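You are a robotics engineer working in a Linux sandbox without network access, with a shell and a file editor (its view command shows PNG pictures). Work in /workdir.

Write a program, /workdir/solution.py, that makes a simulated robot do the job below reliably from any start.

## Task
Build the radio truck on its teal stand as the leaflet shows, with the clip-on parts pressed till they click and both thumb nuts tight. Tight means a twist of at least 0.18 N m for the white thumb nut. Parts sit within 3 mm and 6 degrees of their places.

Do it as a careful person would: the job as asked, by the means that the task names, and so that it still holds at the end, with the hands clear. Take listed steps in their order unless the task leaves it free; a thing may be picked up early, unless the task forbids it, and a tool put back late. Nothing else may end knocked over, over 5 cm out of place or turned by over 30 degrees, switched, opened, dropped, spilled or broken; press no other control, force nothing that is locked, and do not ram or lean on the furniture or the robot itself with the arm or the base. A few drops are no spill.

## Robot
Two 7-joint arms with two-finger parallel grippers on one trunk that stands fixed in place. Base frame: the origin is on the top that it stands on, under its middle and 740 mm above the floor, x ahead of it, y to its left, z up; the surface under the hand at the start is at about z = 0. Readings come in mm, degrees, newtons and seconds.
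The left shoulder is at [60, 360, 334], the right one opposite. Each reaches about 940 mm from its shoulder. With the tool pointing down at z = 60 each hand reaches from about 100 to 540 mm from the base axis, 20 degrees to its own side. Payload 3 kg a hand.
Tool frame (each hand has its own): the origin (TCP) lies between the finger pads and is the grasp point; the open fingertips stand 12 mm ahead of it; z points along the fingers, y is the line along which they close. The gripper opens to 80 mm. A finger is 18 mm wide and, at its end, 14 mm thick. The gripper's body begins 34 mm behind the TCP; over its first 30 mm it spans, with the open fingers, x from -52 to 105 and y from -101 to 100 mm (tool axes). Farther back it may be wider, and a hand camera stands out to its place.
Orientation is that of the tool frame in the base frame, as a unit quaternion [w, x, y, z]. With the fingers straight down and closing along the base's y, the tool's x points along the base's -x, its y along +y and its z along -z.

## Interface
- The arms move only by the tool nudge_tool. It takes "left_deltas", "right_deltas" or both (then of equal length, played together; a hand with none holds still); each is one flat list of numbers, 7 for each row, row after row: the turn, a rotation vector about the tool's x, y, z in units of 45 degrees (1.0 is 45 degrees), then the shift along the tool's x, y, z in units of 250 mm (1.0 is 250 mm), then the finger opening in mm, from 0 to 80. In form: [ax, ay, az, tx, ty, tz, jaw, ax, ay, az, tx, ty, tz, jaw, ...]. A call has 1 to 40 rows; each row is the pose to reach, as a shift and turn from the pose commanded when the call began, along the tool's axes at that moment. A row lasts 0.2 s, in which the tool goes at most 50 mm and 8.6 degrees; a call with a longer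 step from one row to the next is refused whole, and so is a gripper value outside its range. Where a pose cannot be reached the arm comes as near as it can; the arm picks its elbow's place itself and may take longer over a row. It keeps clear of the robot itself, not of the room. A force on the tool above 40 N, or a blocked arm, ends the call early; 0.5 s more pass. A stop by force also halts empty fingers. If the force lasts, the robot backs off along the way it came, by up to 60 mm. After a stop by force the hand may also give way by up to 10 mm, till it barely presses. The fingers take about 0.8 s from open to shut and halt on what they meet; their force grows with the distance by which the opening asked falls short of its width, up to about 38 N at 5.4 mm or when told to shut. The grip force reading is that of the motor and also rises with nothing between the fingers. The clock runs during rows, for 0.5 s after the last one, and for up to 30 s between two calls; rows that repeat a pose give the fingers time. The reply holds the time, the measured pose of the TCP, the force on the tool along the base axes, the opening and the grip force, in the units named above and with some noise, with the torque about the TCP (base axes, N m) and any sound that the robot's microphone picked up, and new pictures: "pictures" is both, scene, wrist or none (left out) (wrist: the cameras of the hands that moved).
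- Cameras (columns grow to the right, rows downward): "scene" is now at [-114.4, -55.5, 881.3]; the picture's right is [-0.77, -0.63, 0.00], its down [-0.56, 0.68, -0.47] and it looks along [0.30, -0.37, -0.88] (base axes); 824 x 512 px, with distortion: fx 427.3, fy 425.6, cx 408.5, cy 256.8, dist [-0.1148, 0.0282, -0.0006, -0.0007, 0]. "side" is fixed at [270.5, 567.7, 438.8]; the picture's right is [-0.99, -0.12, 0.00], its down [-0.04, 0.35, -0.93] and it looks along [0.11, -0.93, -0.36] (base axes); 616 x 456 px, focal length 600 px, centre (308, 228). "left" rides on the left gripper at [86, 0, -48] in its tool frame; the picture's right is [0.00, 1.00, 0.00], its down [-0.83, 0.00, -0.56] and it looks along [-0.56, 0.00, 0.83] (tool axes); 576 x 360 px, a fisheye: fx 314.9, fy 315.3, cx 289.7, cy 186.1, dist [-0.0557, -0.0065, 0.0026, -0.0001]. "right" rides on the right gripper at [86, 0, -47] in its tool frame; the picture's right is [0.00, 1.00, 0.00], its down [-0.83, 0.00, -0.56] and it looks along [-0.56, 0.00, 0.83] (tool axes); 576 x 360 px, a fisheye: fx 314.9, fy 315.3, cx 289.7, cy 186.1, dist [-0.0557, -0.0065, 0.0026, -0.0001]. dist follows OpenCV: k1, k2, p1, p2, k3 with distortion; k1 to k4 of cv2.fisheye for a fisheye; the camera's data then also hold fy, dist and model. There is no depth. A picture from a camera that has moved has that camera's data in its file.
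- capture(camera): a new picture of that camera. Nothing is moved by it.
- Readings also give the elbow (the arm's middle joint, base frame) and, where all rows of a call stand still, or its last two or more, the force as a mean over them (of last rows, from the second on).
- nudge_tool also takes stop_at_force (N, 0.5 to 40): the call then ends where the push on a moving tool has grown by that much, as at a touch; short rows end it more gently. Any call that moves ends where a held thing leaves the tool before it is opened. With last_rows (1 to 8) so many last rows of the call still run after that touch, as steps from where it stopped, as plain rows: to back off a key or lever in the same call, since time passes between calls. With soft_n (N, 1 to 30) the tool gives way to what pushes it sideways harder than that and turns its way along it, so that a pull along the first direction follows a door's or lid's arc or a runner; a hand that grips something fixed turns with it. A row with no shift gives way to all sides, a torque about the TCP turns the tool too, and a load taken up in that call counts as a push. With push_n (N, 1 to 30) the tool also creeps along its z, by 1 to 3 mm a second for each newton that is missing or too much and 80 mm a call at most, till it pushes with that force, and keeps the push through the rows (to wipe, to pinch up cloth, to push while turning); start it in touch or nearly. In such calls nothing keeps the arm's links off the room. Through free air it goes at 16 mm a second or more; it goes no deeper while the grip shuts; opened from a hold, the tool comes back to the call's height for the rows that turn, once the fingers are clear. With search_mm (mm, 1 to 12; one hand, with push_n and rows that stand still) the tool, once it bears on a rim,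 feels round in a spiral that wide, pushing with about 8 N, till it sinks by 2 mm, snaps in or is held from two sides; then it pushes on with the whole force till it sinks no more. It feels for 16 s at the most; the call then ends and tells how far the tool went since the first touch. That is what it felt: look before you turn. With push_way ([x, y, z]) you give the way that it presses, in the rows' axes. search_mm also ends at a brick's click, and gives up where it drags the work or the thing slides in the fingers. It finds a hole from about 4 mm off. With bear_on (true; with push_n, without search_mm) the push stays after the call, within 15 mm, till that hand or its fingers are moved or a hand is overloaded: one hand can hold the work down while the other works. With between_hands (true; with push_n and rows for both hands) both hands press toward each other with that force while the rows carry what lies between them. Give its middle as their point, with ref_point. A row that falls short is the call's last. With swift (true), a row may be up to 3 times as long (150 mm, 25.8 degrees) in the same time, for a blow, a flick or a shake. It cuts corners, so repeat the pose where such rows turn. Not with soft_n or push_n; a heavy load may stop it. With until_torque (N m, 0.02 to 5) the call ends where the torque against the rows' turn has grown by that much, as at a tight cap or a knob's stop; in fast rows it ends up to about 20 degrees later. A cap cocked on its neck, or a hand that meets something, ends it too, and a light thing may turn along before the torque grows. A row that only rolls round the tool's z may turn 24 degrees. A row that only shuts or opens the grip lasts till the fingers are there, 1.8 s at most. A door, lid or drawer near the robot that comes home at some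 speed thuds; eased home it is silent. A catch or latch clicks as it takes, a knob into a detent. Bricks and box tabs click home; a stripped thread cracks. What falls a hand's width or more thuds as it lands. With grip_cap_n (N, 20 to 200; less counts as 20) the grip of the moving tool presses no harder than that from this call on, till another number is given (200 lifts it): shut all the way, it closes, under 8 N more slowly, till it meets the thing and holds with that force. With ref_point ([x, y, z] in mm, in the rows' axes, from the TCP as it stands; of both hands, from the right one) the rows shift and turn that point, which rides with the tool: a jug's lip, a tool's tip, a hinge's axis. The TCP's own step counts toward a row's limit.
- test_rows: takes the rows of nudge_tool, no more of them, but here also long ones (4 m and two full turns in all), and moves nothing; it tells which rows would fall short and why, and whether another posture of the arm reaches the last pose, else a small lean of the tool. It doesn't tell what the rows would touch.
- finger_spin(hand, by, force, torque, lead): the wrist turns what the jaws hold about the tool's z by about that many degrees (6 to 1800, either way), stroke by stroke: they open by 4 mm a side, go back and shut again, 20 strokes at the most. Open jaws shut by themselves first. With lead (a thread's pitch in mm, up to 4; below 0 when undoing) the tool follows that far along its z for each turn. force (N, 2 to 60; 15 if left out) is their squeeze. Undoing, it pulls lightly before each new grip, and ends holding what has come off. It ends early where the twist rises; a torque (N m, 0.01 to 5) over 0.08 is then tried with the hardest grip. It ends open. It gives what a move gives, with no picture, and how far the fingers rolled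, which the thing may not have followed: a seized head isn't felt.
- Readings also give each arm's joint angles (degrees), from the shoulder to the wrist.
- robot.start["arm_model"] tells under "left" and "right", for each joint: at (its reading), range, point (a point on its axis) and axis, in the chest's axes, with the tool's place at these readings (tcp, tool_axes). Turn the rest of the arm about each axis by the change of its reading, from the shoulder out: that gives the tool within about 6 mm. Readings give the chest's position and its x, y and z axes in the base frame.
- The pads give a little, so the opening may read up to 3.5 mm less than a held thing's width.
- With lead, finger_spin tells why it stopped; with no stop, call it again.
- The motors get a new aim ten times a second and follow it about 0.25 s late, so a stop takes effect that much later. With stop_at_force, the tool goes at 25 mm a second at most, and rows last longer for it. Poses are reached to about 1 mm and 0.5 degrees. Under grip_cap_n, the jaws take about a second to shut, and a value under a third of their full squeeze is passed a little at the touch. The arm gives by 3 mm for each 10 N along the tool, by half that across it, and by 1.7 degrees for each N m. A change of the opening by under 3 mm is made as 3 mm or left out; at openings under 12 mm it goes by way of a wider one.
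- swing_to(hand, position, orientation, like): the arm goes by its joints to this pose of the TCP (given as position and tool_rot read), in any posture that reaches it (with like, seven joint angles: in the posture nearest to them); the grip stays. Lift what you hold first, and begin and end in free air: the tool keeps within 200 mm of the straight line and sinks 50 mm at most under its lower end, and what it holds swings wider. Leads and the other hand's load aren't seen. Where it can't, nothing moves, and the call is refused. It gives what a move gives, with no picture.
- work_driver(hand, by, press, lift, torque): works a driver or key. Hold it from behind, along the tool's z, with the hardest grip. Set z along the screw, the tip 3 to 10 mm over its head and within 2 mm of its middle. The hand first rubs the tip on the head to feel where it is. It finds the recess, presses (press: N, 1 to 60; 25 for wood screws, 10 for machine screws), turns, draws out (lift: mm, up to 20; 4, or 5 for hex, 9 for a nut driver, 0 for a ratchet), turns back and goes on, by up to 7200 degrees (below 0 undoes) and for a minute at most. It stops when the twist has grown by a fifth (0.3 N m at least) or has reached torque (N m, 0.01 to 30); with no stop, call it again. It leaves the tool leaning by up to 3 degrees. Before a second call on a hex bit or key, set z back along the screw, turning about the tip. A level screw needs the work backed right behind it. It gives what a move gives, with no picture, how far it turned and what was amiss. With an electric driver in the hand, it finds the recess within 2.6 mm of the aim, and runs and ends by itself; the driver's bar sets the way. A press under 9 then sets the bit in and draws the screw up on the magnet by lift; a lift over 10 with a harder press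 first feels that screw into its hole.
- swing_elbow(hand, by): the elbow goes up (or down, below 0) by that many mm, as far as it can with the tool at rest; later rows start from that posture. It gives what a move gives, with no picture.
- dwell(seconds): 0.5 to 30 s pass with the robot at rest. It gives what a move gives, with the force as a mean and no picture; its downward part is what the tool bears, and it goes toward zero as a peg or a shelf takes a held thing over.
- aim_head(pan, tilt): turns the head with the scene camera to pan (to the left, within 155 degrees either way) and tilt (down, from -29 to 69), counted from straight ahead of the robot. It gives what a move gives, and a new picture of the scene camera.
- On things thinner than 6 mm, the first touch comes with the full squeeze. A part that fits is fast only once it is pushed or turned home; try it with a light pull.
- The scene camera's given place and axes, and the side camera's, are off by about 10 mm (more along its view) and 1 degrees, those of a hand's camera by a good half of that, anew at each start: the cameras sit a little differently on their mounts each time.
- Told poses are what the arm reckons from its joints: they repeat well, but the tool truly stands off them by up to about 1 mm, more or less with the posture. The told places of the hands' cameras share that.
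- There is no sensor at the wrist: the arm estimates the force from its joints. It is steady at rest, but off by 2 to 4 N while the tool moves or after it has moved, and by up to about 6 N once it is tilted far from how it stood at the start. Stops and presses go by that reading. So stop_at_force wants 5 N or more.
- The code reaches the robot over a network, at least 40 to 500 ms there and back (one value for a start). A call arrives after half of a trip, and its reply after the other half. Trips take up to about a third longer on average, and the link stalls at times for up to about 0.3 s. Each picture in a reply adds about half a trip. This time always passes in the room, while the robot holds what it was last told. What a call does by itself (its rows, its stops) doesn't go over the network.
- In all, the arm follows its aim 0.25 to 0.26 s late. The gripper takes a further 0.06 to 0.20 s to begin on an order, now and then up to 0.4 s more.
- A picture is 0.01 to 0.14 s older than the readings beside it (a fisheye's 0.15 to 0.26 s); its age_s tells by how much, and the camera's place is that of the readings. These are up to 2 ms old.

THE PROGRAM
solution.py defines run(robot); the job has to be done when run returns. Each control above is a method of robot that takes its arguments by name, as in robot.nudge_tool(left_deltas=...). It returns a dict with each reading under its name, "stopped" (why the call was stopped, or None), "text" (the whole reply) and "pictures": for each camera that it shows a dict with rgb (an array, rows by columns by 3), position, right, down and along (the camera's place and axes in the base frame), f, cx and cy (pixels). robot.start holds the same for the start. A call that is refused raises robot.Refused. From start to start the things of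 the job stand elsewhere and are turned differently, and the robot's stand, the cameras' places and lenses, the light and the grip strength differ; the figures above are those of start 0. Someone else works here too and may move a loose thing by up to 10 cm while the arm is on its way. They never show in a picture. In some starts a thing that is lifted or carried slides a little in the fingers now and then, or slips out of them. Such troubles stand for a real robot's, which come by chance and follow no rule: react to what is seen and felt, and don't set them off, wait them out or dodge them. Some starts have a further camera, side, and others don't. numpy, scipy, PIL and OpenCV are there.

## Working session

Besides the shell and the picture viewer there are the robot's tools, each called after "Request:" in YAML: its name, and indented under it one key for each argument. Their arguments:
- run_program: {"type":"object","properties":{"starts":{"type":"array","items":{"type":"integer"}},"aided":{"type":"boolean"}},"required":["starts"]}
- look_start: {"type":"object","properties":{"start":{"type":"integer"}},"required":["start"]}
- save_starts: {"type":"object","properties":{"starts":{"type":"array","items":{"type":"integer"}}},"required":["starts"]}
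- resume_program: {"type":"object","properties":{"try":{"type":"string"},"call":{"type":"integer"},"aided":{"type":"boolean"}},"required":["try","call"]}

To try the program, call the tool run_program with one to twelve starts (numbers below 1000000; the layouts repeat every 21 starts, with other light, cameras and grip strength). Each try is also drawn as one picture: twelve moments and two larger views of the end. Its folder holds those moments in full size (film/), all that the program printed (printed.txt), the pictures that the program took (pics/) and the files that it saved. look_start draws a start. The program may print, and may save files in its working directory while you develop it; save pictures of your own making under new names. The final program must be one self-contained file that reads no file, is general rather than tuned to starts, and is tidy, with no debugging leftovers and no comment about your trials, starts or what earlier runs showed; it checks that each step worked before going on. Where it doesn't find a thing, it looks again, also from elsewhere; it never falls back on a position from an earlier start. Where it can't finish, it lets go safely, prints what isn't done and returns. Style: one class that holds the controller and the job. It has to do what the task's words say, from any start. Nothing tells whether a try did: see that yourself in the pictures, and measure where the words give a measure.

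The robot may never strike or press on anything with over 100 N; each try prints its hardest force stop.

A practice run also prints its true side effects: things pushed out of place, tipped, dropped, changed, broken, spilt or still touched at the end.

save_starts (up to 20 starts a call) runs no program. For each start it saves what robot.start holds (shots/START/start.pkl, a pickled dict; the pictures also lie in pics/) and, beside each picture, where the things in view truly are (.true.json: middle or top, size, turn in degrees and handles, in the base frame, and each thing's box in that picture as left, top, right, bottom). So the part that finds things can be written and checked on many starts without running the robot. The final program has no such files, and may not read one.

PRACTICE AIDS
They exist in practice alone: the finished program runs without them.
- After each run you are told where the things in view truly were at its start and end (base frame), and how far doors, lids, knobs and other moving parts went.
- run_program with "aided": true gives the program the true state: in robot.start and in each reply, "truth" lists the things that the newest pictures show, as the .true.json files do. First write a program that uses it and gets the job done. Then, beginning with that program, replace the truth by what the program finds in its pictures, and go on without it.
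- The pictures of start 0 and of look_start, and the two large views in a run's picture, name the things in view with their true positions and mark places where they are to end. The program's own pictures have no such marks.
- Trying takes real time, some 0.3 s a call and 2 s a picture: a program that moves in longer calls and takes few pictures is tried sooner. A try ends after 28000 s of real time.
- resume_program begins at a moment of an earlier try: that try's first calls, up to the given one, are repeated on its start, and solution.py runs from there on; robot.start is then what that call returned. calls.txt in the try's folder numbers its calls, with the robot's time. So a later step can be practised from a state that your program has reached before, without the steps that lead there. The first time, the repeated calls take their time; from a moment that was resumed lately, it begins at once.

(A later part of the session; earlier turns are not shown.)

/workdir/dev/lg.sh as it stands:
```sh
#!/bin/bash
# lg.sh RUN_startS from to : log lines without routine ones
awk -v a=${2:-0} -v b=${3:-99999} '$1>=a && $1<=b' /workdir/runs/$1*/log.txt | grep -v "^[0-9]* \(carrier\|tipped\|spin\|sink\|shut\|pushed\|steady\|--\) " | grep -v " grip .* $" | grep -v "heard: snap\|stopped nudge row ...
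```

```bash
cd /workdir; W=140 dev/lg.sh 060_start4 | grep -v " pecks\| place .* [0-9]*$" | head -120
```

```text
24 mount left [-2.7 -5.5 4.5 -0.6 -0.1 -0.0] [324.4 -299.8 0.0] [0.51 2330]
68 mount right [-4.5 -2.0 -9.0 -0.8 -0.2 -0.5] [325.5 -300.8 0.2] [0.61 2360]
92 shift seat right 1.42 0.41 [444.00 -129.82]
108 shift bull bar right 1.67 2.70 [460.00 -590.98]
126 shift motor right 1.54 1.51 [296.65 -66.96]
143 shift spare wheel left 0.45 0.31 [490.00 -9.82]
163 shift roll bar left 3.27 4.36 [175.55 -74.79]
182 shift battery left 1.05 0.64 [325.00 5.18]
200 shift beacon right 0.86 0.63 [490.00 -84.82]
214   SLIP  []
237 found beacon 1.15 [424.0 -13.4 7.0] [1.0 0.0 0.0]
237 seek beacon 10 []
237 shift nut left 3.08 0.13 [340.00 -99.82]
255 == chassis right 1.80 [1 0 14 0 8 0] 8.00 4.00 [8 7]
257   refused swing_to right
281   refused swing_to right
286 SLID [-1.6 4.7 0.0]
297 == motor left 1.51 [8 3 20 0 0 0] 8.00 2.00 [0 0]
332 == battery left 0.64 [0 0 20 0 0 0] 8.00 4.00 [0 0]
355 == receiver left 0.68 [0 0 17 0 0 180] 8.00 4.00 [0 0]
389 thumb receiver left 0.18 [3.8 -2.2 30.0 -4.7 -17.6 -29.8] 0.00
397 == geared axle left 0.35 [0 43 7 0 0 -90] 8.00 4.00 [14 14]
425 == plain axle left 0.82 [0 43 -4 -125 -125 -4] 8.00 4.00 [15 4]
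455 shift bumper right 1.10 0.99 [265.00 -50.47]
475 == bumper left 0.99 [-11 0 16 -13 0 180] 8.00 4.00 [7 7]
510 == bull bar right 2.67 [13 0 9 0 56 0] 8.00 4.00 [33 56]
541 found bull bar 1.27 [513.0 -651.7 11.9] [1.0 -0.0 0.0]
541 seek bull bar 11 []
541 == bull bar right 2.81 [12 0 13 0 64 0] 8.00 4.00 [25 64]
553 SLID [-4.0 2.0 -2.2]
642 put back
651 shift bull bar right 0.63 2.58 [281.32 -630.40]
653 replan [21.70 179.64]
653 shift bull bar right 0.41 2.58 [435.58 -671.14]
666   SLIP  []
693 found bull bar 1.19 [438.8 -667.3 5.6] [0.8 0.0 -0.6]
693 seek bull bar 12 []
693 shift bull bar right 8.16 2.09 [441.19 -652.62]
699 shift bull bar right 9.35 2.09 [441.19 -652.62]
706 shift bull bar right 10.40 2.09 [441.19 -652.62]
713 shift bull bar right 0.27 7.64 [429.25 -645.73]
732 no plan bull bar [429.2 -645.7 11.1] [0.8 0.0 -0.5]
740 review aerial 0.36
740 shift bull bar right 5.61 2.21 [442.80 -658.63]
758 == bull bar right 2.21 [11 0 17 0 32 0] 8.00 4.00 [32 32]
790 shift body right 0.25 1.79 [339.05 -594.27]
807 == body right 1.79 [7 0 16 -37 0 176] 8.00 4.00 [23 24]
843 == spare wheel left 0.31 [0 0 17 0 0 0] 8.00 4.00 [0 0]
878 == nut left 0.13 [0 0 15 0 0 180] 8.00 4.00 [0 0]
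916 == nut left 0.72 [0 0 15 0 0 0] 8.00 4.00 [0 0]
956 shift roll bar left 1.21 3.74 [160.55 -139.85]
973 == roll bar right 3.74 [10 0 33 73 0 164] 8.00 4.00 [48 48]
1050 thumb roll bar left 0.03 [0.0 0.0 70.3 -0.0 -0.0 -150.0] 0.00
1060 == roll bar left 0.02 [0 0 34 0 0 0] 8.00 4.00 [0 0]
1092 == seat left 0.47 [0 0 15 0 0 0] 8.00 4.00 [0 0]
1104 SLID [0.0 3.6 0.0]
1115 shift exhaust left 0.74 2.33 [194.55 -72.92]
1131 == exhaust right 2.33 [-10 0 20 0 -48 0] 8.00 4.00 [41 48]
1160 == aerial left 0.20 [0 0 90 0 0 0] 8.00 4.00 [0 0]
1197 thumb aerial left 0.15 [-3.7 6.0 103.6 -0.0 -18.0 -0.0] 0.00
1207 == cab right 2.41 [-11 0 42 -37 0 176] 8.00 4.00 [24 24]
1244 == beacon left 2.04 [3 0 18 0 40 0] 8.00 4.00 [39 40]
1256   refused swing_to left
1283 shift beacon right 4.36 0.27 [430.00 -24.82]
1303 == beacon left 0.27 [0 0 15 0 0 0] 8.00 4.00 [0 0]
```

```bash
cd /workdir; for s in 7 9; do W=140 dev/lg.sh 060_start$s | grep -v " pecks\| place .* [0-9]*$\| == " | head -50; echo; done; for s in 4 5 7 9; do grep " place " runs/060_start$s/log.txt | awk '$(NF-7)+0<0.62' | cut -c1-90 | head -8; done
```

```text
21 mount left [1.5 0.9 -3.3 0.4 -0.2 0.7] [324.9 -0.4 -0.3] [0.57 2363]
72 mount right [0.7 -4.4 14.2 -0.1 0.5 0.5] [324.7 -0.4 -0.3] [0.60 2230]
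82 found motor 0.72 [419.8 234.4 9.9] [0.0 0.0 1.0]
82 shift plain axle right 0.36 0.00 [445.00 -411.40]
104 shift bull bar right 1.71 2.63 [126.16 128.60]
122 shift roll bar right 0.94 4.03 [370.55 318.62]
138 shift battery right 0.91 0.56 [460.00 -6.40]
149 SLID [-0.6 1.6 0.0]
154 shift exhaust right 0.55 2.33 [289.10 248.60]
170 shift chassis left 5.96 0.47 [490.00 -231.40]
372 shift bumper right 0.54 1.12 [463.77 -263.58]
529   short right [327.8 94.5 112.8] [0.3 2.3 4.3] 0.56 [41 21 18 127 -4 40 -148] []
531   short right [327.0 89.3 103.4] [-0.5 -2.9 -5.1] 0.44 [40 22 18 127 -4 40 -149] []

21 mount left [-2.2 -3.0 -7.7 -1.1 -0.0 -0.2] [324.9 -0.1 -0.1] [0.65 2366]
73 mount right [-1.1 0.0 0.2 0.2 0.5 0.4] [325.1 1.1 0.2] [0.59 2244]
84 shift geared axle right 0.64 0.00 [265.00 248.62]
106 shift bull bar left 1.64 2.43 [398.68 -236.96]
125 shift receiver left 0.63 0.38 [400.00 203.62]
142 shift beacon right 0.35 0.13 [490.00 278.62]
162 shift chassis left 3.82 0.93 [235.00 -261.38]
249 thumb motor left 0.99 [6.5 1.0 32.8 -0.0 -9.0 0.0] 0.00
514 shift nut left 2.33 0.44 [175.00 -186.38]
617 shift roll bar right 1.10 3.79 [194.97 204.17]
709 thumb roll bar right 0.00 [0.0 0.0 70.3 -0.0 -0.0 -120.0] 0.00
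869   short right [64.3 98.4 221.5] [33.5 -1.9 -5.3] 8.53 [64 2 21 131 15 63 -141] [(row 12: the arm would meet the other arm; short by 9.0 
870   short right [64.6 98.5 221.7] [33.8 -1.8 -5.1] 8.63 [64 2 21 131 15 63 -141] [(row 1: the arm would meet the other arm; short by 23.0 
871   short right [64.6 98.5 221.7] [33.8 -1.8 -5.1] 8.63 [64 2 21 131 15 63 -141] [(row 1: the arm would meet the other arm; short by 24.0 
871 shift beacon right 3.95 0.46 [235.00 233.62]
874 shift beacon right 5.15 0.46 [235.00 233.62]

166 place roll bar 0.54 [-0.1 -0.7 -0.3 -0.6 -0.1 -0.0] 6
274 place chassis 0.59 [-0.0 0.1 -0.1 0.0 0.0 0.0] 7
516 place bull bar 0.37 [0.0 -0.5 0.0 -0.1 -0.0 0.0] 2
653 place bull bar 0.45 [-0.1 0.5 35.9 -179.6 0.7 -0.4] 1
657 place bull bar 0.50 [0.1 4.8 0.1 0.0 -0.0 0.0] 3
696 place bull bar 0.57 [0.2 0.0 -0.2 0.1 -0.1 -0.1] 6
703 place bull bar 0.55 [-0.1 0.0 -0.1 -0.1 -0.1 -0.1] 7
710 place bull bar 0.58 [0.2 0.0 -0.1 0.0 -0.1 -0.0] 7
128 place battery 0.56 [-0.7 -0.0 -0.2 0.0 -0.0 -0.4] 6
130 place battery 0.60 [0.0 -0.2 -0.2 0.0 -0.0 0.6] 7
203 place motor 0.57 [-0.5 -0.0 -0.1 0.0 0.0 -0.4] 6
582 place nut 0.03 [-2.9 -1.2 -0.0 -0.0 -0.0 0.0] 1
107 place bull bar 0.56 [-0.2 -0.1 0.3 0.4 -0.1 -0.0] 6
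156 place exhaust 0.46 [-0.3 0.0 -0.2 0.2 0.0 -0.0] 6
158 place exhaust 0.48 [-0.2 -0.0 -0.0 -0.2 0.0 -0.0] 7
175 place chassis 0.51 [0.7 0.1 0.4 0.0 -0.3 0.2] 6
673 place exhaust 0.47 [-0.1 0.0 0.2 0.0 -0.0 -0.0] 2
744 place exhaust 0.50 [-0.1 -0.1 0.0 0.3 -0.0 -0.0] 6
```

```bash
cd /workdir; awk '($1>=510 && $1<=566) || ($1>=640 && $1<=762)' runs/060_start4/log.txt | cut -c1-150 | grep -v "^[0-9]* pecks"; awk '$1>=526 && $1<=540' runs/060_start7/log.txt | cut -c1-120; grep -h " spin " runs/060_start[49]/log.txt | cut -c1-80
```

```text
510 -- bull bar 1 578s
510 == bull bar right 2.67 [13 0 9 0 56 0] 8.00 4.00 [33 56]
514 place bull bar 0.67 [-0.0 0.2 2.8 0.3 -0.1 -0.0] 1
516 place bull bar 0.37 [0.0 -0.5 0.0 -0.1 -0.0 0.0] 2
541 found bull bar 1.27 [513.0 -651.7 11.9] [1.0 -0.0 0.0]
541 seek bull bar 11 []
541 -- bull bar 2 606s
541 == bull bar right 2.81 [12 0 13 0 64 0] 8.00 4.00 [25 64]
543 place bull bar 0.64 [-0.6 0.1 -0.1 -0.4 0.1 -0.0] 6
545 place bull bar 0.68 [0.3 1.6 0.8 0.8 -0.1 0.2] 7
547 shut 57.10 57.20 35.80 [-0.3 -0.1 -0.2 -0.0 0.0 0.1]
553 SLID [-4.0 2.0 -2.2]
553 carrier [-0.6 -0.0 -0.4 -0.0 -0.2 0.2] [0.30 239]
555 carrier [-0.7 0.4 -0.8 0.0 -0.2 0.3] [0.33 488]
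557 carrier [-0.8 0.4 -0.8 0.0 -0.2 0.3] [0.36 717]
558 steady 0.00
565 pushed [0.3 -0.4 -1.0] 16.80 [0.9 0.1 0.1] 17.60
642 put back
648   stopped nudge row 2 (right hand): touch
651 -- bull bar 3 797s
651 shift bull bar right 0.63 2.58 [281.32 -630.40]
653 place bull bar 0.45 [-0.1 0.5 35.9 -179.6 0.7 -0.4] 1
653 replan [21.70 179.64]
653 shift bull bar right 0.41 2.58 [435.58 -671.14]
655 place bull bar 0.63 [0.5 1.4 -0.6 -0.5 -0.1 0.0] 2
657 place bull bar 0.50 [0.1 4.8 0.1 0.0 -0.0 0.0] 3
659 shut 57.50 57.20 35.90 [-0.1 -0.5 0.3 -0.1 0.1 -0.0]
666   SLIP  []
693 found bull bar 1.19 [438.8 -667.3 5.6] [0.8 0.0 -0.6]
693 seek bull bar 12 []
693 shift bull bar right 8.16 2.09 [441.19 -652.62]
696 place bull bar 0.57 [0.2 0.0 -0.2 0.1 -0.1 -0.1] 6
698 place bull bar 0.68 [-0.1 0.0 0.0 -0.0 -0.0 -0.1] 7
699   stopped nudge row 2 (right hand): touch
699 shift bull bar right 9.35 2.09 [441.19 -652.62]
703 place bull bar 0.55 [-0.1 0.0 -0.1 -0.1 -0.1 -0.1] 7
705 place bull bar 0.63 [0.1 0.1 0.0 0.0 -0.1 -0.1] 7
706   stopped nudge row 2 (right hand): touch
706 shift bull bar right 10.40 2.09 [441.19 -652.62]
710 place bull bar 0.58 [0.2 0.0 -0.1 0.0 -0.1 -0.0] 7
712 place bull bar 0.65 [0.1 0.5 1.5 0.6 0.1 -0.7] 7
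713   stopped nudge row 2 (right hand): touch
713 shift bull bar right 0.27 7.64 [429.25 -645.73]
718 place bull bar 1.01 [-0.5 -0.4 -0.2 -0.7 0.0 0.6] 7
720 place bull bar 0.90 [-0.8 -0.8 -1.0 -2.1 -0.1 1.6] 7
722 shut 57.50 57.20 35.90 [-0.3 -0.2 0.3 -0.1 -0.0 -0.2]
729   stopped nudge row 3 (right hand): touch
732 no plan bull bar [429.2 -645.7 11.1] [0.8 0.0 -0.5]
740 place bull bar 0.65 [1.5 1.2 1.0 2.3 0.1 -1.6] 4
740 review aerial 0.36
740 -- bull bar 4 881s
740 shift bull bar right 5.61 2.21 [442.80 -658.63]
743 place bull bar 0.95 [0.2 1.1 -0.3 0.2 0.1 -0.1] 5
745 place bull bar 0.72 [-0.1 -0.4 0.1 0.1 0.1 -0.0] 6
747 shut 57.50 57.20 36.10 [-0.1 0.4 0.3 0.1 -0.2 -0.2]
755   stopped nudge row 2 (right hand): touch
758 == bull bar right 2.21 [11 0 17 0 32 0] 8.00 4.00 [32 32]
760 place bull bar 0.58 [-0.0 -0.5 0.0 0.0 0.0 -0.8] 1
762 place bull bar 0.53 [-0.0 0.1 -0.1 -0.0 0.1 0.2] 2
527   stopped nudge row 4 (right hand): touch
527 sink [0.2 2.4 6.2] [0.6 -1.9 2.4]
529   short right [327.8 94.5 112.8] [0.3 2.3 4.3] 0.56 [41 21 18 127 -4 40 -148] []
529 sink [0.3 2.3 4.3] [1.2 3.8 8.5]
531   short right [327.0 89.3 103.4] [-0.5 -2.9 -5.1] 0.44 [40 22 18 127 -4 40 -149] []
531 sink [-0.5 -2.9 -5.1] [2.8 -1.9 -2.1]
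532 tipped [146 152 163 180 203 250 347 439]
533 sink [-0.1 0.2 0.4] [1.0 -1.1 1.1]
537 carrier [-1.7 1.4 -0.0 -0.0 -0.1 -0.7] [0.58 341]
537 inspect spare wheel 0.87 0.81 [0.3 -0.3 -0.9 0.0 -0.0 0.2]
537 -- nut 1 616s
537 == nut right 1.36 [0 0 15 0 0 0] 8.00 4.00 [0 0]
906 spin 2.00 [-0.5 -0.5 19.6]
908 spin 4.00 [-1.1 0.6 18.4]
910 spin 6.00 [-0.7 0.8 16.1]
912 spin 6.01 [0.3 0.7 15.1]
946 spin 2.00 [-0.6 -1.0 19.8]
948 spin 4.00 [-0.2 -1.2 17.2]
950 spin 6.00 [-0.8 -0.8 14.5]
952 spin 6.01 [0.1 -0.6 15.4]
569 spin 2.00 [0.6 0.3 18.7]
571 spin 4.00 [0.6 -0.5 17.6]
573 spin 6.00 [-0.3 -0.6 15.2]
575 spin 6.01 [0.1 0.5 14.4]
607 spin 2.00 [-1.5 -0.5 19.8]
609 spin 4.00 [-1.0 -1.1 18.1]
611 spin 6.00 [-0.6 -1.5 15.6]
613 spin 6.03 [-0.0 -1.3 15.5]
```

```bash
cd /workdir; cat src/30_vision.py
```

```text
# ---------------------------------------------------------------- pictures

def grey_of(rgb):
    """The colour that the grey table has in a picture."""
    pixels = rgb[::4, ::4].reshape(-1, 3) + np.float32(1)
    shares = pixels / pixels.mean(1, keepdims=True)
    plain = np.ptp(shares, axis=1) <= max(0.45, np.percentile(np.ptp(shares, axis=1), 20))
    return np.median(shares[plain], 0) * np.median(pixels[plain])


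def make_view(picture, correction):
    """A picture with its lens and its camera's frame, as told and as corrected."""
    told = shift(*picture["position"])
    u, _, v = np.linalg.svd(np.array([picture["right"], picture["down"], picture["along"]], float).T)
    told[:3, :3] = u @ v
    rgb = np.asarray(picture["rgb"], np.uint8)
    return Record(rgb=rgb, image=(rgb.tobytes(), rgb.shape), grey=grey_of(rgb), told=told, frame=told @ correction,
                  blockers=[], focal=np.array([picture["f"], picture.get("fy", picture["f"])]),
                  centre=np.array([picture["cx"], picture["cy"]]), bend=np.array(picture["dist"], float))


@lru_cache(12)
def smoothed(image):
    return cv2.GaussianBlur(np.frombuffer(image[0], np.uint8).reshape(image[1]).astype(np.float32), (0, 0), 0.6)


def bent(view, angle):
    k, square = view.bend, angle * angle
    return 1 + square * (k[0] + square * (k[1] + square * (k[2] + square * k[3])))


def project(view, points):
    """Pixels of points in a hand camera's fisheye picture."""
    local = (points - view.frame[:3, 3]) @ view.frame[:3, :3]
    radius = np.hypot(local[..., 0], local[..., 1]) + 1e-9
    angle = np.minimum(np.arctan2(radius, local[..., 2]), 1.45)
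    return local[..., :2] * (angle * bent(view, angle) / radius)[..., None] * view.focal + view.centre


def rays(view, pixels):
    flat = (np.asarray(pixels, float) - view.centre) / view.focal
    radius = norm(flat, axis=-1) + 1e-9
    angle = radius
    for _ in range(10):
        angle = radius / bent(view, angle)
    local = np.concatenate([flat * (np.sin(angle) / radius)[..., None], np.cos(angle)[..., None]], -1)
    return local @ view.frame[:3, :3].T


def on_level(view, pixels, height):
    ways = rays(view, pixels)
    return view.frame[:3, 3] + ways * ((height - view.frame[2, 3]) / ways[..., 2:])


def in_picture(view, pixels, margin=3):
    height, width = view.rgb.shape[:2]
    x, y = abs(pixels[..., 0] - width / 2), abs(pixels[..., 1] - height / 2)
    return (x < width / 2 - margin) & (y < height / 2 - margin) & (x * x + y * y < (0.545 * width - margin) ** 2)


def sample(image, pixels):
    pixels = np.asarray(pixels, np.float32)
    flat = pixels.reshape(-1, pixels.shape[-2], 2)
    values = cv2.remap(image, flat[..., 0], flat[..., 1], cv2.INTER_LINEAR, borderMode=cv2.BORDER_REPLICATE)
    return values.reshape(pixels.shape[:-1] + image.shape[2:])


def seen_edges(view, shape, frame, others=(), most=700):
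    """The shape's edges that this picture shows past the fingers and the other (shape, frame) pairs."""
    eye = view.frame[:3, 3]
    points, tangents = outline(shape, frame, eye, most)
    keep = np.flatnonzero(in_picture(view, project(view, points), 5))
    for other, place in list(view.blockers) + list(others):
        keep = keep[~hidden(other, place, points[keep], eye)]
    return points[keep], tangents[keep]


def find_edges(view, points, tangents, reach):
    """For each edge point: pixels to the picture's nearest edge, how sure that is, and pixels per mm of motion."""
    pixels = project(view, points)
    along = unit(project(view, points + 0.1 * tangents) - pixels)
    across = along[:, ::-1] * [-1, 1]
    gain = np.stack([((project(view, points + 0.05 * way) - pixels) * across).sum(1) / 0.05 for way in np.eye(3)], 1)
    steps = np.arange(-reach - 1, reach + 1.01, 0.5)
    line = pixels[:, None] + across[:, None] * steps[:, None]
    profile = sum(sample(smoothed(view.image), line + k * along[:, None]) for k in (-1.2, 0, 1.2)) / 3
    slope = norm(profile[:, 2:] - profile[:, :-2], axis=2)
    middle = slope[:, 1:-1]
    merit = np.sqrt(middle) * (middle >= slope[:, :-2]) * (middle >= slope[:, 2:]) * np.exp(-(steps[2:-2] / reach) ** 2)
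    best, rows = merit.argmax(1) + 1, np.arange(len(points))
    before, peak, after = slope[rows, best - 1], slope[rows, best], slope[rows, best + 1]
    offset = steps[best + 1] + 0.25 * (before - after) / np.minimum(before - 2 * peak + after, -1e-6)
    found = (merit.max(1) > 0) & in_picture(view, pixels, reach + 2)
    return np.where(found, offset, 0), found * peak ** 2 / (peak ** 2 + 49), gain


def robust_step(slopes, offsets, weights, stiffness, pull, reach):
    """Least-squares step that discounts stray edges and is held back by a prior."""
    step = np.zeros(slopes.shape[1])
    for _ in range(6):
        weight = weights / (1 + ((offsets - slopes @ step) / max(0.5, reach / 4)) ** 2) ** 2
        step = np.linalg.solve(slopes.T @ (slopes * weight[:, None]) + stiffness,
                               slopes.T @ (weight * offsets) + stiffness @ pull)
    return step


def fit(views, members, frame, spread, axes=np.eye(3), others=(), reaches=(5, 3, 2, 2, 1.5)):
    """Moves a rigid group of (shape, offset) members till its edges lie on the pictures' edges.

    spread says how far the frame may be off, in shifts along and turns about the given axes."""
    basis = np.kron(np.eye(2), axes)
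    stiffness = 3 * basis @ np.diag(np.array(spread, float) ** -2) @ basis.T
    start, edges = frame, []
    for index, reach in enumerate(reaches):
        if index % 2 == 0:
            edges = []
            for view in views:
                for shape, offset in members:
                    rest = [(s, frame @ o) for s, o in members if o is not offset] + list(others)
                    points, tangents = seen_edges(view, shape, frame @ offset, rest)
                    if len(points):
                        edges.append((view, apply(inv(frame), points), tangents @ frame[:3, :3]))
        if not edges:
            return frame
        rows = []
        for view, points, tangents in edges:
            points = apply(frame, points)
            zoom = np.clip(230 / norm(points.mean(0) - view.frame[:3, 3]), 1, max(1, reach / 2))
            offsets, weights, gain = find_edges(view, points, tangents @ frame[:3, :3].T, round(2 * reach * zoom) / 2)
            rows.append(np.c_[gain, np.radians(np.cross(points - frame[:3, 3], gain)), offsets, weights])
        rows = np.vstack(rows)
        pull = np.r_[start[:3, 3] - frame[:3, 3], untwist(start @ inv(frame))[3:]]
        frame = moved(frame, robust_step(rows[:, :6], rows[:, 6], rows[:, 7], stiffness, pull, reach))
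    return frame


def edge_field(image, floor=1.5):
    """Per pixel, how surely a thin edge passes, as a vector at twice the angle of its normal."""
    dx, dy = cv2.Sobel(image, cv2.CV_32F, 1, 0, scale=1 / 8), cv2.Sobel(image, cv2.CV_32F, 0, 1, scale=1 / 8)
    mix = np.full((1, 3), 1 / 3, np.float32)
    xx, yy, xy = (cv2.GaussianBlur(cv2.transform(a * b, mix), (0, 0), 0.7) for a, b in ((dx, dx), (dy, dy), (dx, dy)))
    vectors = cv2.merge([xx - yy, 2 * xy])
    energy = cv2.magnitude(xx - yy, 2 * xy) + 1e-6
    slope = np.sqrt(energy)
    ridge = np.maximum(slope - 0.8 * cv2.GaussianBlur(slope, (0, 0), 3), 0) ** 2
    noise = max(0.5, floor * float(np.median(slope[::3, ::3]))) ** 2
    return vectors * (ridge / (ridge + noise) / energy)[..., None]


@lru_cache(24)
def field_of(image, blur):
    return cv2.GaussianBlur(field_of(image, 0), (0, 0), blur) if blur else edge_field(smoothed(image))


def edge_support(view, points, tangents, blur=0.0, shifts=np.zeros((1, 3))):
    """For each shift and edge point, how well the picture bears that edge out (-1 to 1)."""
    along = unit(project(view, points + 0.1 * tangents) - project(view, points))
    wanted = np.c_[along[:, 1] ** 2 - along[:, 0] ** 2, -2 * along[:, 0] * along[:, 1]].astype(np.float32)
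    pixels = project(view, points + shifts[:, None])
    return np.einsum("spk,pk->sp", sample(field_of(view.image, blur), pixels), wanted) * in_picture(view, pixels)


def support(views, shape, frame, others=(), slack=0):
    """The share of the shape's visible edges that the pictures bear out within the slack, and how many points that rests on."""
    shifts = slack * np.vstack([np.zeros(3), np.eye(3), -np.eye(3)])[:7 if slack else 1]
    values = [edge_support(view, *edges, shifts=shifts).max(0) for view in views
              for edges in [seen_edges(view, shape, frame, others, 400)] if len(edges[0])]
    return (float(np.concatenate(values).mean()), sum(map(len, values))) if values else (0.0, 0)


def search(views, shape, frame, span, turns, others=(), step=1.5):
    """The best fitting frame among level shifts within the span and the given turns about the shape's middle."""
    line = np.arange(-span, span + 0.01, step)
    shifts = np.array([[x, y, 0] for x in line for y in line])
    middle = shift(*apply(frame, shape.middle))
    best = -np.inf, frame
    for angles in turns:
        place = middle @ twist(np.r_[0, 0, 0, angles]) @ inv(middle) @ frame
        total = np.zeros(len(shifts))
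        for view in views:
            points, tangents = seen_edges(view, shape, place, others, 220)
            if len(points):
                blur = round(0.9 * step * view.focal[0] / norm(middle[:3, 3] - view.frame[:3, 3])) / 2
                total += edge_support(view, points, tangents, blur, shifts).sum(1) / (len(points) + 20)
        if total.max() > best[0]:
            best = total.max(), shift(*shifts[total.argmax()]) @ place
    return best[1]


def imprint(view, shape, frame, others):
    """The edges that the picture shows on a held shape past the others, as points and directions in the tool's frame."""
    field, eye = field_of(view.image, 0), view.frame[:3, 3]
    pixels = np.argwhere(norm(field, axis=2) > 0.7)[::2, ::-1]
    pixels = pixels[in_picture(view, pixels, 4)]
    enter, leave = cast(shape, apply(inv(frame), eye), rays(view, pixels) @ frame[:3, :3])
    depth = np.where(enter < leave + 4, enter, np.inf).min(1)
    pixels, depth = pixels[np.isfinite(depth)], depth[np.isfinite(depth), None]
    angles = np.arctan2(*field[pixels[:, 1], pixels[:, 0]].T[::-1]) / 2
    points, further = (eye + depth * rays(view, pixels + step * np.c_[-np.sin(angles), np.cos(angles)]) for step in (0, 1))
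    keep = np.flatnonzero(~np.any([hidden(*blocker, points, eye) for blocker in view.blockers + others], 0))
    keep = keep[::len(keep) // 300 + 1]
    return apply(inv(view.tool), points[keep]), unit(further - points)[keep] @ view.tool[:3, :3]


def best_slide(view, marks, leeway, middle, angles, step, count, blur):
    """Of the slides and turns between the pads round the middle one, the likeliest for these marks, and how well it fits.

    A thing slides down most readily; other ways count for nothing from the leeway on."""
    slides = middle[:3, 3] + step * np.mgrid[-count:count + 1, :1, -count:count + 1].reshape(3, -1).T
    moves = slides @ view.tool[:3, :3].T
    doubts = norm(moves[:, :2], axis=1) / leeway + np.maximum(moves[:, 2] / leeway, -moves[:, 2] / 50)
    found = []
    for angle in untwist(middle)[4] + angles:
        frame = view.tool @ turn("y", angle)
        scores = edge_support(view, apply(frame, marks[0]), marks[1] @ frame[:3, :3].T, blur, moves).mean(1)
        scores *= np.maximum(1 - doubts - abs(angle) / (4 * leeway), 0)
        found.append((shift(*slides[scores.argmax()]) @ turn("y", angle), scores.max()))
    return max(found, key=lambda each: each[1])


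def track(view, marks, leeway, others):
    """How a held thing with this imprint has slid in the tool's frame, if the picture plainly shows it past the others."""
    points, eye = apply(view.tool, marks[0]), view.frame[:3, 3]
    if len(points) < 20 or any(hidden(*other, points - drop, eye).mean() > 0.1 for other in others for drop in (0, [0, 0, 6])):
        return np.eye(4)
    still = best_slide(view, marks, 30, np.eye(4), np.arange(-1, 1.1, 0.5), 0.25, 2, 0)[1]
    rough = best_slide(view, marks, leeway, np.eye(4), np.arange(-24, 25, 3), 1, 11, 1.5)[0]
    slide, score = best_slide(view, marks, leeway, rough, np.arange(-3, 3.1, 0.75), 0.3, 4, 0)
    return slide if score > max(0.25, still + 0.12) else np.eye(4)


def teal_blob(rgb):
    """The pixels of the largest teal patch."""
    hue, colourful, bright = cv2.split(cv2.cvtColor(np.ascontiguousarray(rgb), cv2.COLOR_RGB2HSV))
    mask = ((abs(hue.astype(int) - 90) < 12) & (colourful > 85) & (bright > 20)).astype(np.uint8)
    count, labels, stats, _ = cv2.connectedComponentsWithStats(cv2.morphologyEx(mask, cv2.MORPH_OPEN, np.ones((3, 3))))
    return np.argwhere(labels == 1 + stats[1:, 4].argmax())[:, ::-1] if count > 1 else np.zeros((0, 2))


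def head_ray(picture, pixel):
    lens = np.array([[picture["f"], 0, picture["cx"]], [0, picture.get("fy", picture["f"]), picture["cy"]], [0, 0, 1]])
    flat = cv2.undistortPoints(np.array([[pixel]], float), lens, np.array(picture.get("dist", [0] * 5), float))
    return np.r_[flat.ravel(), 1] @ np.array([picture["right"], picture["down"], picture["along"]])


def rough_mount(views, stand):
    """The camera's correction and the stand's frame that match the stand's teal outline in the pictures."""
    ways = np.array([[np.cos(angle), np.sin(angle)] for angle in np.arange(16) * np.pi / 8])
    blobs = [teal_blob(view.rgb) for view in views]
    extents = [(blob @ ways.T).max(0) for blob in blobs]
    middle = np.median([on_level(view, blob.mean(0), 12) for view, blob in zip(views, blobs)], 0)

    def misfit(values):
        corners = apply(shift(*values[6:8]) @ turn("z", values[8]), stand.corners[:16])
        for view in views:
            view.frame = view.told @ twist(values)
        misses = [(project(view, corners) @ ways.T).max(0) - extent for view, extent in zip(views, extents)]
        return np.concatenate(misses + [values[:3] / 8, values[3:6]])

    best = min((least_squares(misfit, np.r_[np.zeros(6), middle[:2], yaw], loss="soft_l1") for yaw in (-150, -90, -30)),
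               key=lambda result: result.cost).x
    return twist(best), shift(*best[6:8]) @ turn("z", best[8])


def pad_edges(view):
    """Points and directions (base frame) along the edges of both finger pads."""
    ends = PAD_EDGES + [0, view.opening / 2, 0]
    starts, stops = apply(view.tool, np.vstack([ends, ends * [1, -1, 1]])).transpose(1, 0, 2)
    return np.linspace(starts, stops, 10).reshape(-1, 3), np.tile(unit(stops - starts), (10, 1))


def match_pads(views, correction):
    """The camera's correction, shifted across its view so that the finger pads fall on their edges in the pictures."""
    shifts, scores = np.mgrid[-7:7.1:0.5, -7:7.1:0.5, 0:1].reshape(3, -1).T, 0
    for view in views:
        view.frame = view.told @ correction
        scores += edge_support(view, *pad_edges(view), 1.0, -shifts @ view.frame[:3, :3].T).sum(1)
    return correction @ shift(*shifts[scores.argmax()])


def fit_mount(views, shape, frame, correction, reaches, pads=True):
    """Refines the camera's correction and an upright shape's frame together, on the edges of the shape and the pads."""
    stiffness = 3 * np.diag(np.array([6, 6, 6, 1, 1, 1, 20, 20, 0.5, 10.0]) ** -2)
    for reach in reaches:
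        rows = []
        for view in views:
            view.frame = view.told @ correction
            for (points, tangents), free in [(seen_edges(view, shape, frame), 1)] + [(pad_edges(view), 0)] * pads:
                offsets, weights, gain = find_edges(view, points, tangents, reach)
                axes, turning = view.frame[:3, :3], np.radians(np.cross(points - view.frame[:3, 3], gain))
                yawing = np.radians(np.cross(points - frame[:3, 3], gain))[:, 2]
                rows.append(np.c_[-gain @ axes, -turning @ axes, free * gain, free * yawing, offsets, weights * (3 - 2 * free)])
        rows, pull = np.vstack(rows), np.r_[-untwist(correction), 0, 0, -frame[2, 3], 0]
        step = robust_step(rows[:, :10], rows[:, 10], rows[:, 11], stiffness, pull, reach)
        correction, frame = correction @ twist(step), moved(frame, np.r_[step[6:9], 0, 0, step[9]])
    for view in views:
        view.frame = view.told @ correction
    return correction, frame


def find_mount(views, shape):
    """The camera's correction and the stand's frame, from pictures that show the stand."""
    correction, frame = rough_mount(views, shape)
    correction, frame = fit_mount(views, shape, frame, correction, (6, 4, 3), pads=False)
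    frame = max((frame, frame @ turn("z", 180)), key=lambda each: support(views, shape, each)[0])
    return fit_mount(views, shape, frame, match_pads(views, correction), (6, 5, 4, 3, 2, 2, 2, 1.5))
```

```bash
cd /workdir; wc -l src/*.py; cat build.sh; ls dev runs | head -150 | tr '\n' ' '
```

```text
   180 src/10_geo.py
   165 src/20_parts.py
   307 src/30_vision.py
   306 src/35_detect.py
   125 src/40_kin.py
   177 src/45_grip.py
   391 src/50_robot.py
   151 src/55_find.py
   219 src/60_plan.py
   112 src/70_handle.py
   209 src/75_seat.py
   123 src/80_job.py
  2465 total
#!/bin/bash
cat /workdir/src/[0-9]*.py > /workdir/dev/sol.py
dev: X.pkl __pycache__ base.py cam.py crop.py data.py e1.py ed.py ex.py fake.py fing.py fing2.py fing3.py fing4.py fing5.py full.py full_view.py geo.py held.py kin.py lay.py leaf.py leaf2.py lg.sh models.py multi.py off.py par.json res.sh show.py slides.py sol.py st_a.pkl st_b.pkl stock sv.py t_all.py t_b.py t_c.py t_c2.py t_c3.py t_d.py t_drag.py t_e.py t_exh.py t_exh2.py t_exh3.py t_fail.py t_fit.py t_fit2.py t_fit3.py t_g.py t_grip.py t_grip2.py t_hand.py t_j.py t_kin.py t_lay.py t_lay2.py t_m.py t_merit.py t_p.py t_plan.py t_pose.py t_pres.py t_press.py t_r.py t_reach.py t_s.py t_slide.py t_stand.py t_stock.py t_sv.py t_v.py t_why.py t_x.py t_x2.py t_x3.py wrap.py x_hand.py x_probe.py x_survey.py xp.py  runs: 002_start1 003_start1 004_start1 005_start1 006_start1 007_start1 008_start1 009_start1 010_start1 011_start3 012_start3 013_start3 014_start3 015_start3 016_start3 017_start3 018_start0 018_start3 019_start13 019_start16 019_start2 019_start4 019_start5 019_start6 019_start7 020_start1 021_start1 022_start1 023_start1 024_start1 025_start1 026_start1 027_start1 028_start1 029_start1 030_start1 031_start1 032_start1 033_start1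 034_start1 035_start1 036_start1 037_start1 038_start1 039_start1 040_start1 041_start1 042_start1 043_start1 044_start1 045_start1 046_start1 047_start1 048_start1 049_start1 050_start1 051_start1 052_start0 052_start1 052_start2 052_start8 053_start2 054_start2 055_start2 
```

```bash
cd /workdir; cat src/45_grip.py
```

```text
# ---------------------------------------------------------------- ways to hold a part, and room for the hand

# Where the pads may pinch a part: the point between them, the heading of their line, its length and a cost.
PINCHES = {
    "chassis": [((x, 0, 7), 0, 51.8, 0.1 + abs(x) / 120) for x in (0, -20, 20, -36, 36, -48, 48)]
               + [((s * 104, 0, 6), 0, 51.8, 2.5) for s in BOTH] + [((s * 90, 0, 45), 90, 5.8, 3) for s in BOTH],
    "motor": [((3, 3.4, 13), 0, 32.4, 0.2), ((-3, 3.4, 13), 0, 32.4, 0.2), ((0, 3.4, 8), 0, 32.4, 0.6)]
             + [((0, y, 13), 90, 16.8, abs(y - 1) / 15) for y in (1, -7, 8)],
    "battery": [((x, 0, 11), 0, 26.2, abs(x) / 40) for x in (0, -10, 10)] + [((10, 0, 5), 0, 26.2, 0.6)]
               + [((0, y, 11), 90, 45.2, 0.2 + y / 20) for y in (0, 7)],
    "receiver": [((0, 0, 10), 0, 31.6, 0), ((0, 0, 10), 90, 21.6, 0.1), ((0, 8, 11), 90, 21.6, 0.5)]
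                + [((5, 0, z), 0, 31.6, 0.5) for z in (5, 11)],
    "geared axle": [((0, s * 43, 0), 90, 55.2, 0) for s in BOTH],
    "plain axle": [((0, 43, 0), 90, 55.2, 0)],
    "bumper": [((-4, 0, 7), 0, 57.6, 0.3), ((-10, 0, 7), 0, 57.6, 0.2), ((4, 0, 7), 0, 52, 0), ((-11, 0, 3), 0, 57.6, 0.6)]
              + [((-4.2, y, 7), 90, 24.3, 0.4) for y in (-17, 0, 17)],
    "bull bar": [((10, 0, 7), 0, 57.2, 0.2), ((-4, 0, 5), 0, 51.8, 0), ((12.8, 0, 22), 0, 39.2, 0.8)]
                + [((4.4, y, 5), 90, 24.8, 0.5) for y in (-17, 0, 17)],
    "body": [((x, 0, 10), 0, 55.4, abs(x - 10) / 120) for x in (10, -10, 30, -30)] + [((55, 0, 24), 0, 55.4, 0.4)],
    "spare wheel": [((0, 0, 10), 0, 53.6, 0)],
    "nut": [((0, 0, 8), 0, 25.8, 0)],
    "roll bar": [((0, 0, z), 0, 50.6, cost) for z, cost in ((30, 0), (38, 0.1), (46, 0.3))] + [((0, 0, 5), 0, 53.6, 0.5)]
                + [((0, 18, 5), 90, 17.6, 1)],
    "seat": [((0, 0, 8), 0, 33.8, 0), ((-8, 0, 18), 0, 33.4, 0.6), ((0, 0, 7), 90, 25.8, 0.8)]
            + [((0, y, 7), 90, 25.8, 1) for y in (-11, 11)],
    "exhaust": [((0, 0, z), 0, 14, cost) for z, cost in ((17, 0), (23, 0.1), (10, 0.2))],
    "aerial": [((0, 0, 86), 0, 5.8, 0.2), ((0, 0, 11), 0, 13.8, 0), ((0, 0, 15), 0, 13.8, 0.3)],
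    "cab": [((x, 0, z), 0, 53.6, cost) for x in (0, -8) for z, cost in ((28, 0), (36, 0.1))] + [((0, 0, 17), 90, 69.4, 0.8)],
    "beacon": [((0, 0, 8), 0, 14.6, 0), ((0, 0, 4), 0, 14.6, 0.6)],
}
# Parts that are held by a soft tyre, which gives by up to 20 mm in the grip.
AXLES = ("geared axle", "plain axle")
# Where the fingertips may press a part home: the point, and the radius of a small top there.
PRESSES = {
    "motor": ((0, 1, 19.6), 0), "receiver": ((0, 0, 16), 0), "bumper": ((-1, 0, 12), 0), "bull bar": ((12.8, 0, 37.8), 0),
    "roll bar": ((0, 0, 58.3), 0), "seat": ((6, 0, 11.6), 0), "exhaust": ((0, 0, 41.9), 4), "aerial": ((0, 0, 91.2), 3),
    "cab": ((-14, 0, 48.3), 0), "beacon": ((0, 0, 15.4), 6),
}
# The gap on each side of the part, the margin round the fingers, and what so little room costs.
TAKING = ((8, 5, 0), (6, 3, 0.15), (4, 2, 0.5), (3, 1, 1.2))
LEAVING = ((4, 3, 0), (2.5, 2, 0.2), (2, 0, 1.0))
TOUCHING = ((0, 3, 0), (0, 1, 0.6))
STEEPEST = 75


def thinned(solids, spacing):
    shape = make_shape(solids, spacing)
    return np.vstack([shape.edges, thinned_points(shape.skin, spacing)])


FINGER = thinned(hand_solids(0)[2:4], 4.5)
PALM = thinned(hand_solids(0)[4:6] + hand_solids(0)[7:], 12)


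def make_holds(shape, pinches):
    """The tool frames, in the part's frame, at which the hand can hold it, with their widths, costs and bearings."""
    holds = []
    for point, heading, width, cost in pinches:
        hand = make_hull(hand_solids(width + 2))
        hand.planes[hand.first[4]:, 3] -= 2
        for flip, lean in np.ndindex(2, 45):
            angle = (lean * 8 + 180) % 360 - 180
            for side, depth in [(side, depth) for side in (0, -4.5, 4.5) for depth in (4, 7, 9.5)]:
                frame = shift(*point) @ turn("z", heading + 180 * flip) @ DOWN @ turn("y", angle) @ shift(side, 0, -depth)
                holds.append((frame, width, cost + abs(side) / 25 + (depth - 4) ** 2 / 70, heading * 90 + flip * 45 + lean, hand))
    frames, widths, costs, bearings, hands = zip(*holds)
    return Record(frames=np.array(frames), widths=np.array(widths), costs=np.array(costs), bearings=np.array(bearings),
                  hands=hands, shape=shape)


def touch_frames(points, radius, yaws=12, angles=range(-45, 46, 9)):
    """The tool frames at which the shut fingers rest on these points: a small top under one fingertip, else their low edge."""
    leaning = [shift(z=radius * np.tan(np.radians(abs(angle)))) @ DOWN @ turn("y", angle)
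               @ shift(*(0, 6) if radius else (8.5 * np.sign(angle), 0), -12) for angle in angles]
    places = np.array([shift(*point) for point in np.atleast_2d(points)])
    return (places[:, None, None] @ spins("z", yaws)[:, None] @ leaning).reshape(-1, 4, 4)


def give(frame, force):
    """How far beyond the frame the tool has to aim to push down with that force; the arm is softest along the tool."""
    return 0.18 * force * ([0, 0, -1] - frame[2, 2] * frame[:3, 2])


def peck_places():
    """Level shifts that cover the doubt about where the studs are, from the middle out and now and then back there."""
    def ring(radius, first, step):
        return [radius * turn("z", angle)[:3, 0] for angle in range(first, 360, step)]

    middle = [np.zeros(3)]
    return middle + ring(1.6, 0, 120) + middle + ring(1.6, 60, 120) + ring(2.8, 30, 60) + ring(3.2, 0, 60) + middle


def leans(shape, starts, pose):
    """Turns that leave a part, brought from one of the starts, short of the resting pose, into which it will then drop back."""
    found = {0: np.eye(4)}
    for axis in np.cross(starts[:, 2, :3], pose[2, :3]) if (starts[:, 2, :3] @ pose[2, :3]).max() < 0.8 else ():
        for angle in (12, 24, 36) if abs(unit(axis)[:2]).max() > 0.995 else ():
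            ups = [pose[2, :3] @ twist(np.r_[0, 0, 0, unit(axis) * (angle + more)])[:3, :3] for more in (0, 10, 12)]
            if (np.diff(((shape.centre - shape.corners) @ np.transpose(ups)).max(0)) > 0).all():
                found[(*unit(axis).round(), angle)] = twist(np.r_[0, 0, 0, unit(axis) * angle])
    return list(found.values())


def hold_fits(holds, index):
    """Whether the shut hand touches the part with its pads alone."""
    return depths(holds.hands[index], apply(inv(holds.frames[index]), holds.shape.skin)).min() > 0


def make_relief(things, fixtures, spots, slant=np.zeros(2)):
    """The height of the fixtures and of the (shape, frame) things over each mm of the table round the spots.

    Heights are taken along lines that lean by the slant (mm aside for each mm up)."""
    reach = 190 + 200 * abs(slant)
    low = spots.min(0) - reach
    size = ((spots.max(0) + reach - low) // 4 + 1).astype(int)
    origins = np.c_[low + 2 + 4 * np.mgrid[:size[0], :size[1]].reshape(2, -1).T + 400 * slant, np.full(size.prod(), 400)]
    heights = []
    for batch in np.array_split(origins, len(origins) // 5000 + 1):
        enter, leave = cast(fixtures, batch, -np.r_[slant, 1][None])
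        heights.append(np.where((enter < leave) & (leave > 0), np.maximum(400 - enter, 0), 0).max(1))
    heights = np.kron(np.concatenate(heights).reshape(size), np.ones((4, 4))).astype(np.float32)
    for shape, frame in things:
        points = apply(frame, np.vstack([shape.skin, shape.edges]))
        cells = (points[:, :2] - points[:, 2:] * slant - low).astype(int)
        inside = ((cells >= 0) & (cells < heights.shape)).all(1)
        np.maximum.at(heights, tuple(cells[inside].T), points[inside, 2])
    return Record(low=low, slant=slant, widened={0: cv2.morphologyEx(heights, cv2.MORPH_CLOSE, np.ones((3, 3)))})


def headroom(relief, frames, points, margin):
    """For each frame, how high its lowest points stay over all that lies within the margin of them."""
    if margin not in relief.widened:
        kernel = cv2.getStructuringElement(cv2.MORPH_ELLIPSE, (2 * margin + 1,) * 2)
        relief.widened[margin] = cv2.dilate(relief.widened[0], kernel)
    shear = shift(*-relief.low)[:3]
    shear[:2, 2] = -relief.slant
    points, rooms = np.c_[points, np.ones(len(points))].T.astype(np.float32), []
    for batch in np.array_split((shear @ frames).astype(np.float32), len(frames) // 200 + 1):
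        x, y, z = batch.transpose(1, 0, 2) @ points
        rooms.append((z - relief.widened[margin][x.astype(np.int32), y.astype(np.int32)]).min(1))
    return np.concatenate(rooms)


def tilt_costs(rows, lean):
    """From the z rows of tool frames, what it costs that the tool leans; inf where that is by more than lean,
    where its fingers would not close level, or where it would touch the table."""
    tilts = np.degrees(np.arccos(np.clip(-rows[..., 2], -1, 1)))
    lowest = (rows @ np.array([(-9, 0, 12, 1), (9, 0, 12, 1), (92, 0, -43, 1), (-53, 0, -40, 1)]).T).min(-1)
    return np.where((tilts < lean) & (abs(rows[..., 1]) < 0.45) & (lowest > 0.9), (tilts / 50) ** 2, np.inf)


def least_costs(holds, frames, costs, lean):
    """For each hold, the least that it can cost at one of the part's frames."""
    order = np.argsort(np.broadcast_to(costs, len(frames)))
    chosen = order[np.unique(frames[order, 2].round(3) + 0.0, axis=0, return_index=True)[1]]
    return (tilt_costs(frames[chosen, 2] @ holds.frames, lean) + np.broadcast_to(costs, len(frames))[chosen]).min(1)


def room_costs(relief, frames, widths, levels, lean=STEEPEST):
    """For a hand let down from above to each frame: what its room costs (inf if it has none), and the gap to open by."""
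    size, widths = frames.shape[:-2], np.broadcast_to(widths, frames.shape[:-2]).ravel()
    frames = frames.reshape(-1, 4, 4)
    costs, gaps = np.full(len(frames), np.inf), np.zeros(len(frames))
    tilts = tilt_costs(frames[:, 2], lean)
    chosen = np.flatnonzero(np.isfinite(tilts))
    for gap, margin, cost in levels:
        gaps[chosen] = np.minimum(gap, 39.8 - widths[chosen] / 2)
        aside = (widths[chosen] / 2 + gaps[chosen])[:, None, None] * (shift(y=1) - np.eye(4))
        room = np.minimum(*(headroom(relief, frames[chosen] @ (np.eye(4) + s * aside), FINGER * [1, s, 1], margin) for s in BOTH))
        costs[chosen[room > 0.9]] = cost + np.maximum(0, 2.5 - room[room > 0.9]) / 6
        chosen = chosen[room <= 0.9]
    chosen = np.flatnonzero(np.isfinite(costs))
    room = headroom(relief, frames[chosen], PALM, 8)
    costs[chosen] += np.where(room > 3, np.maximum(0, 12 - room) / 18, np.inf)
    return (costs + tilts).reshape(size), gaps.reshape(size)
```

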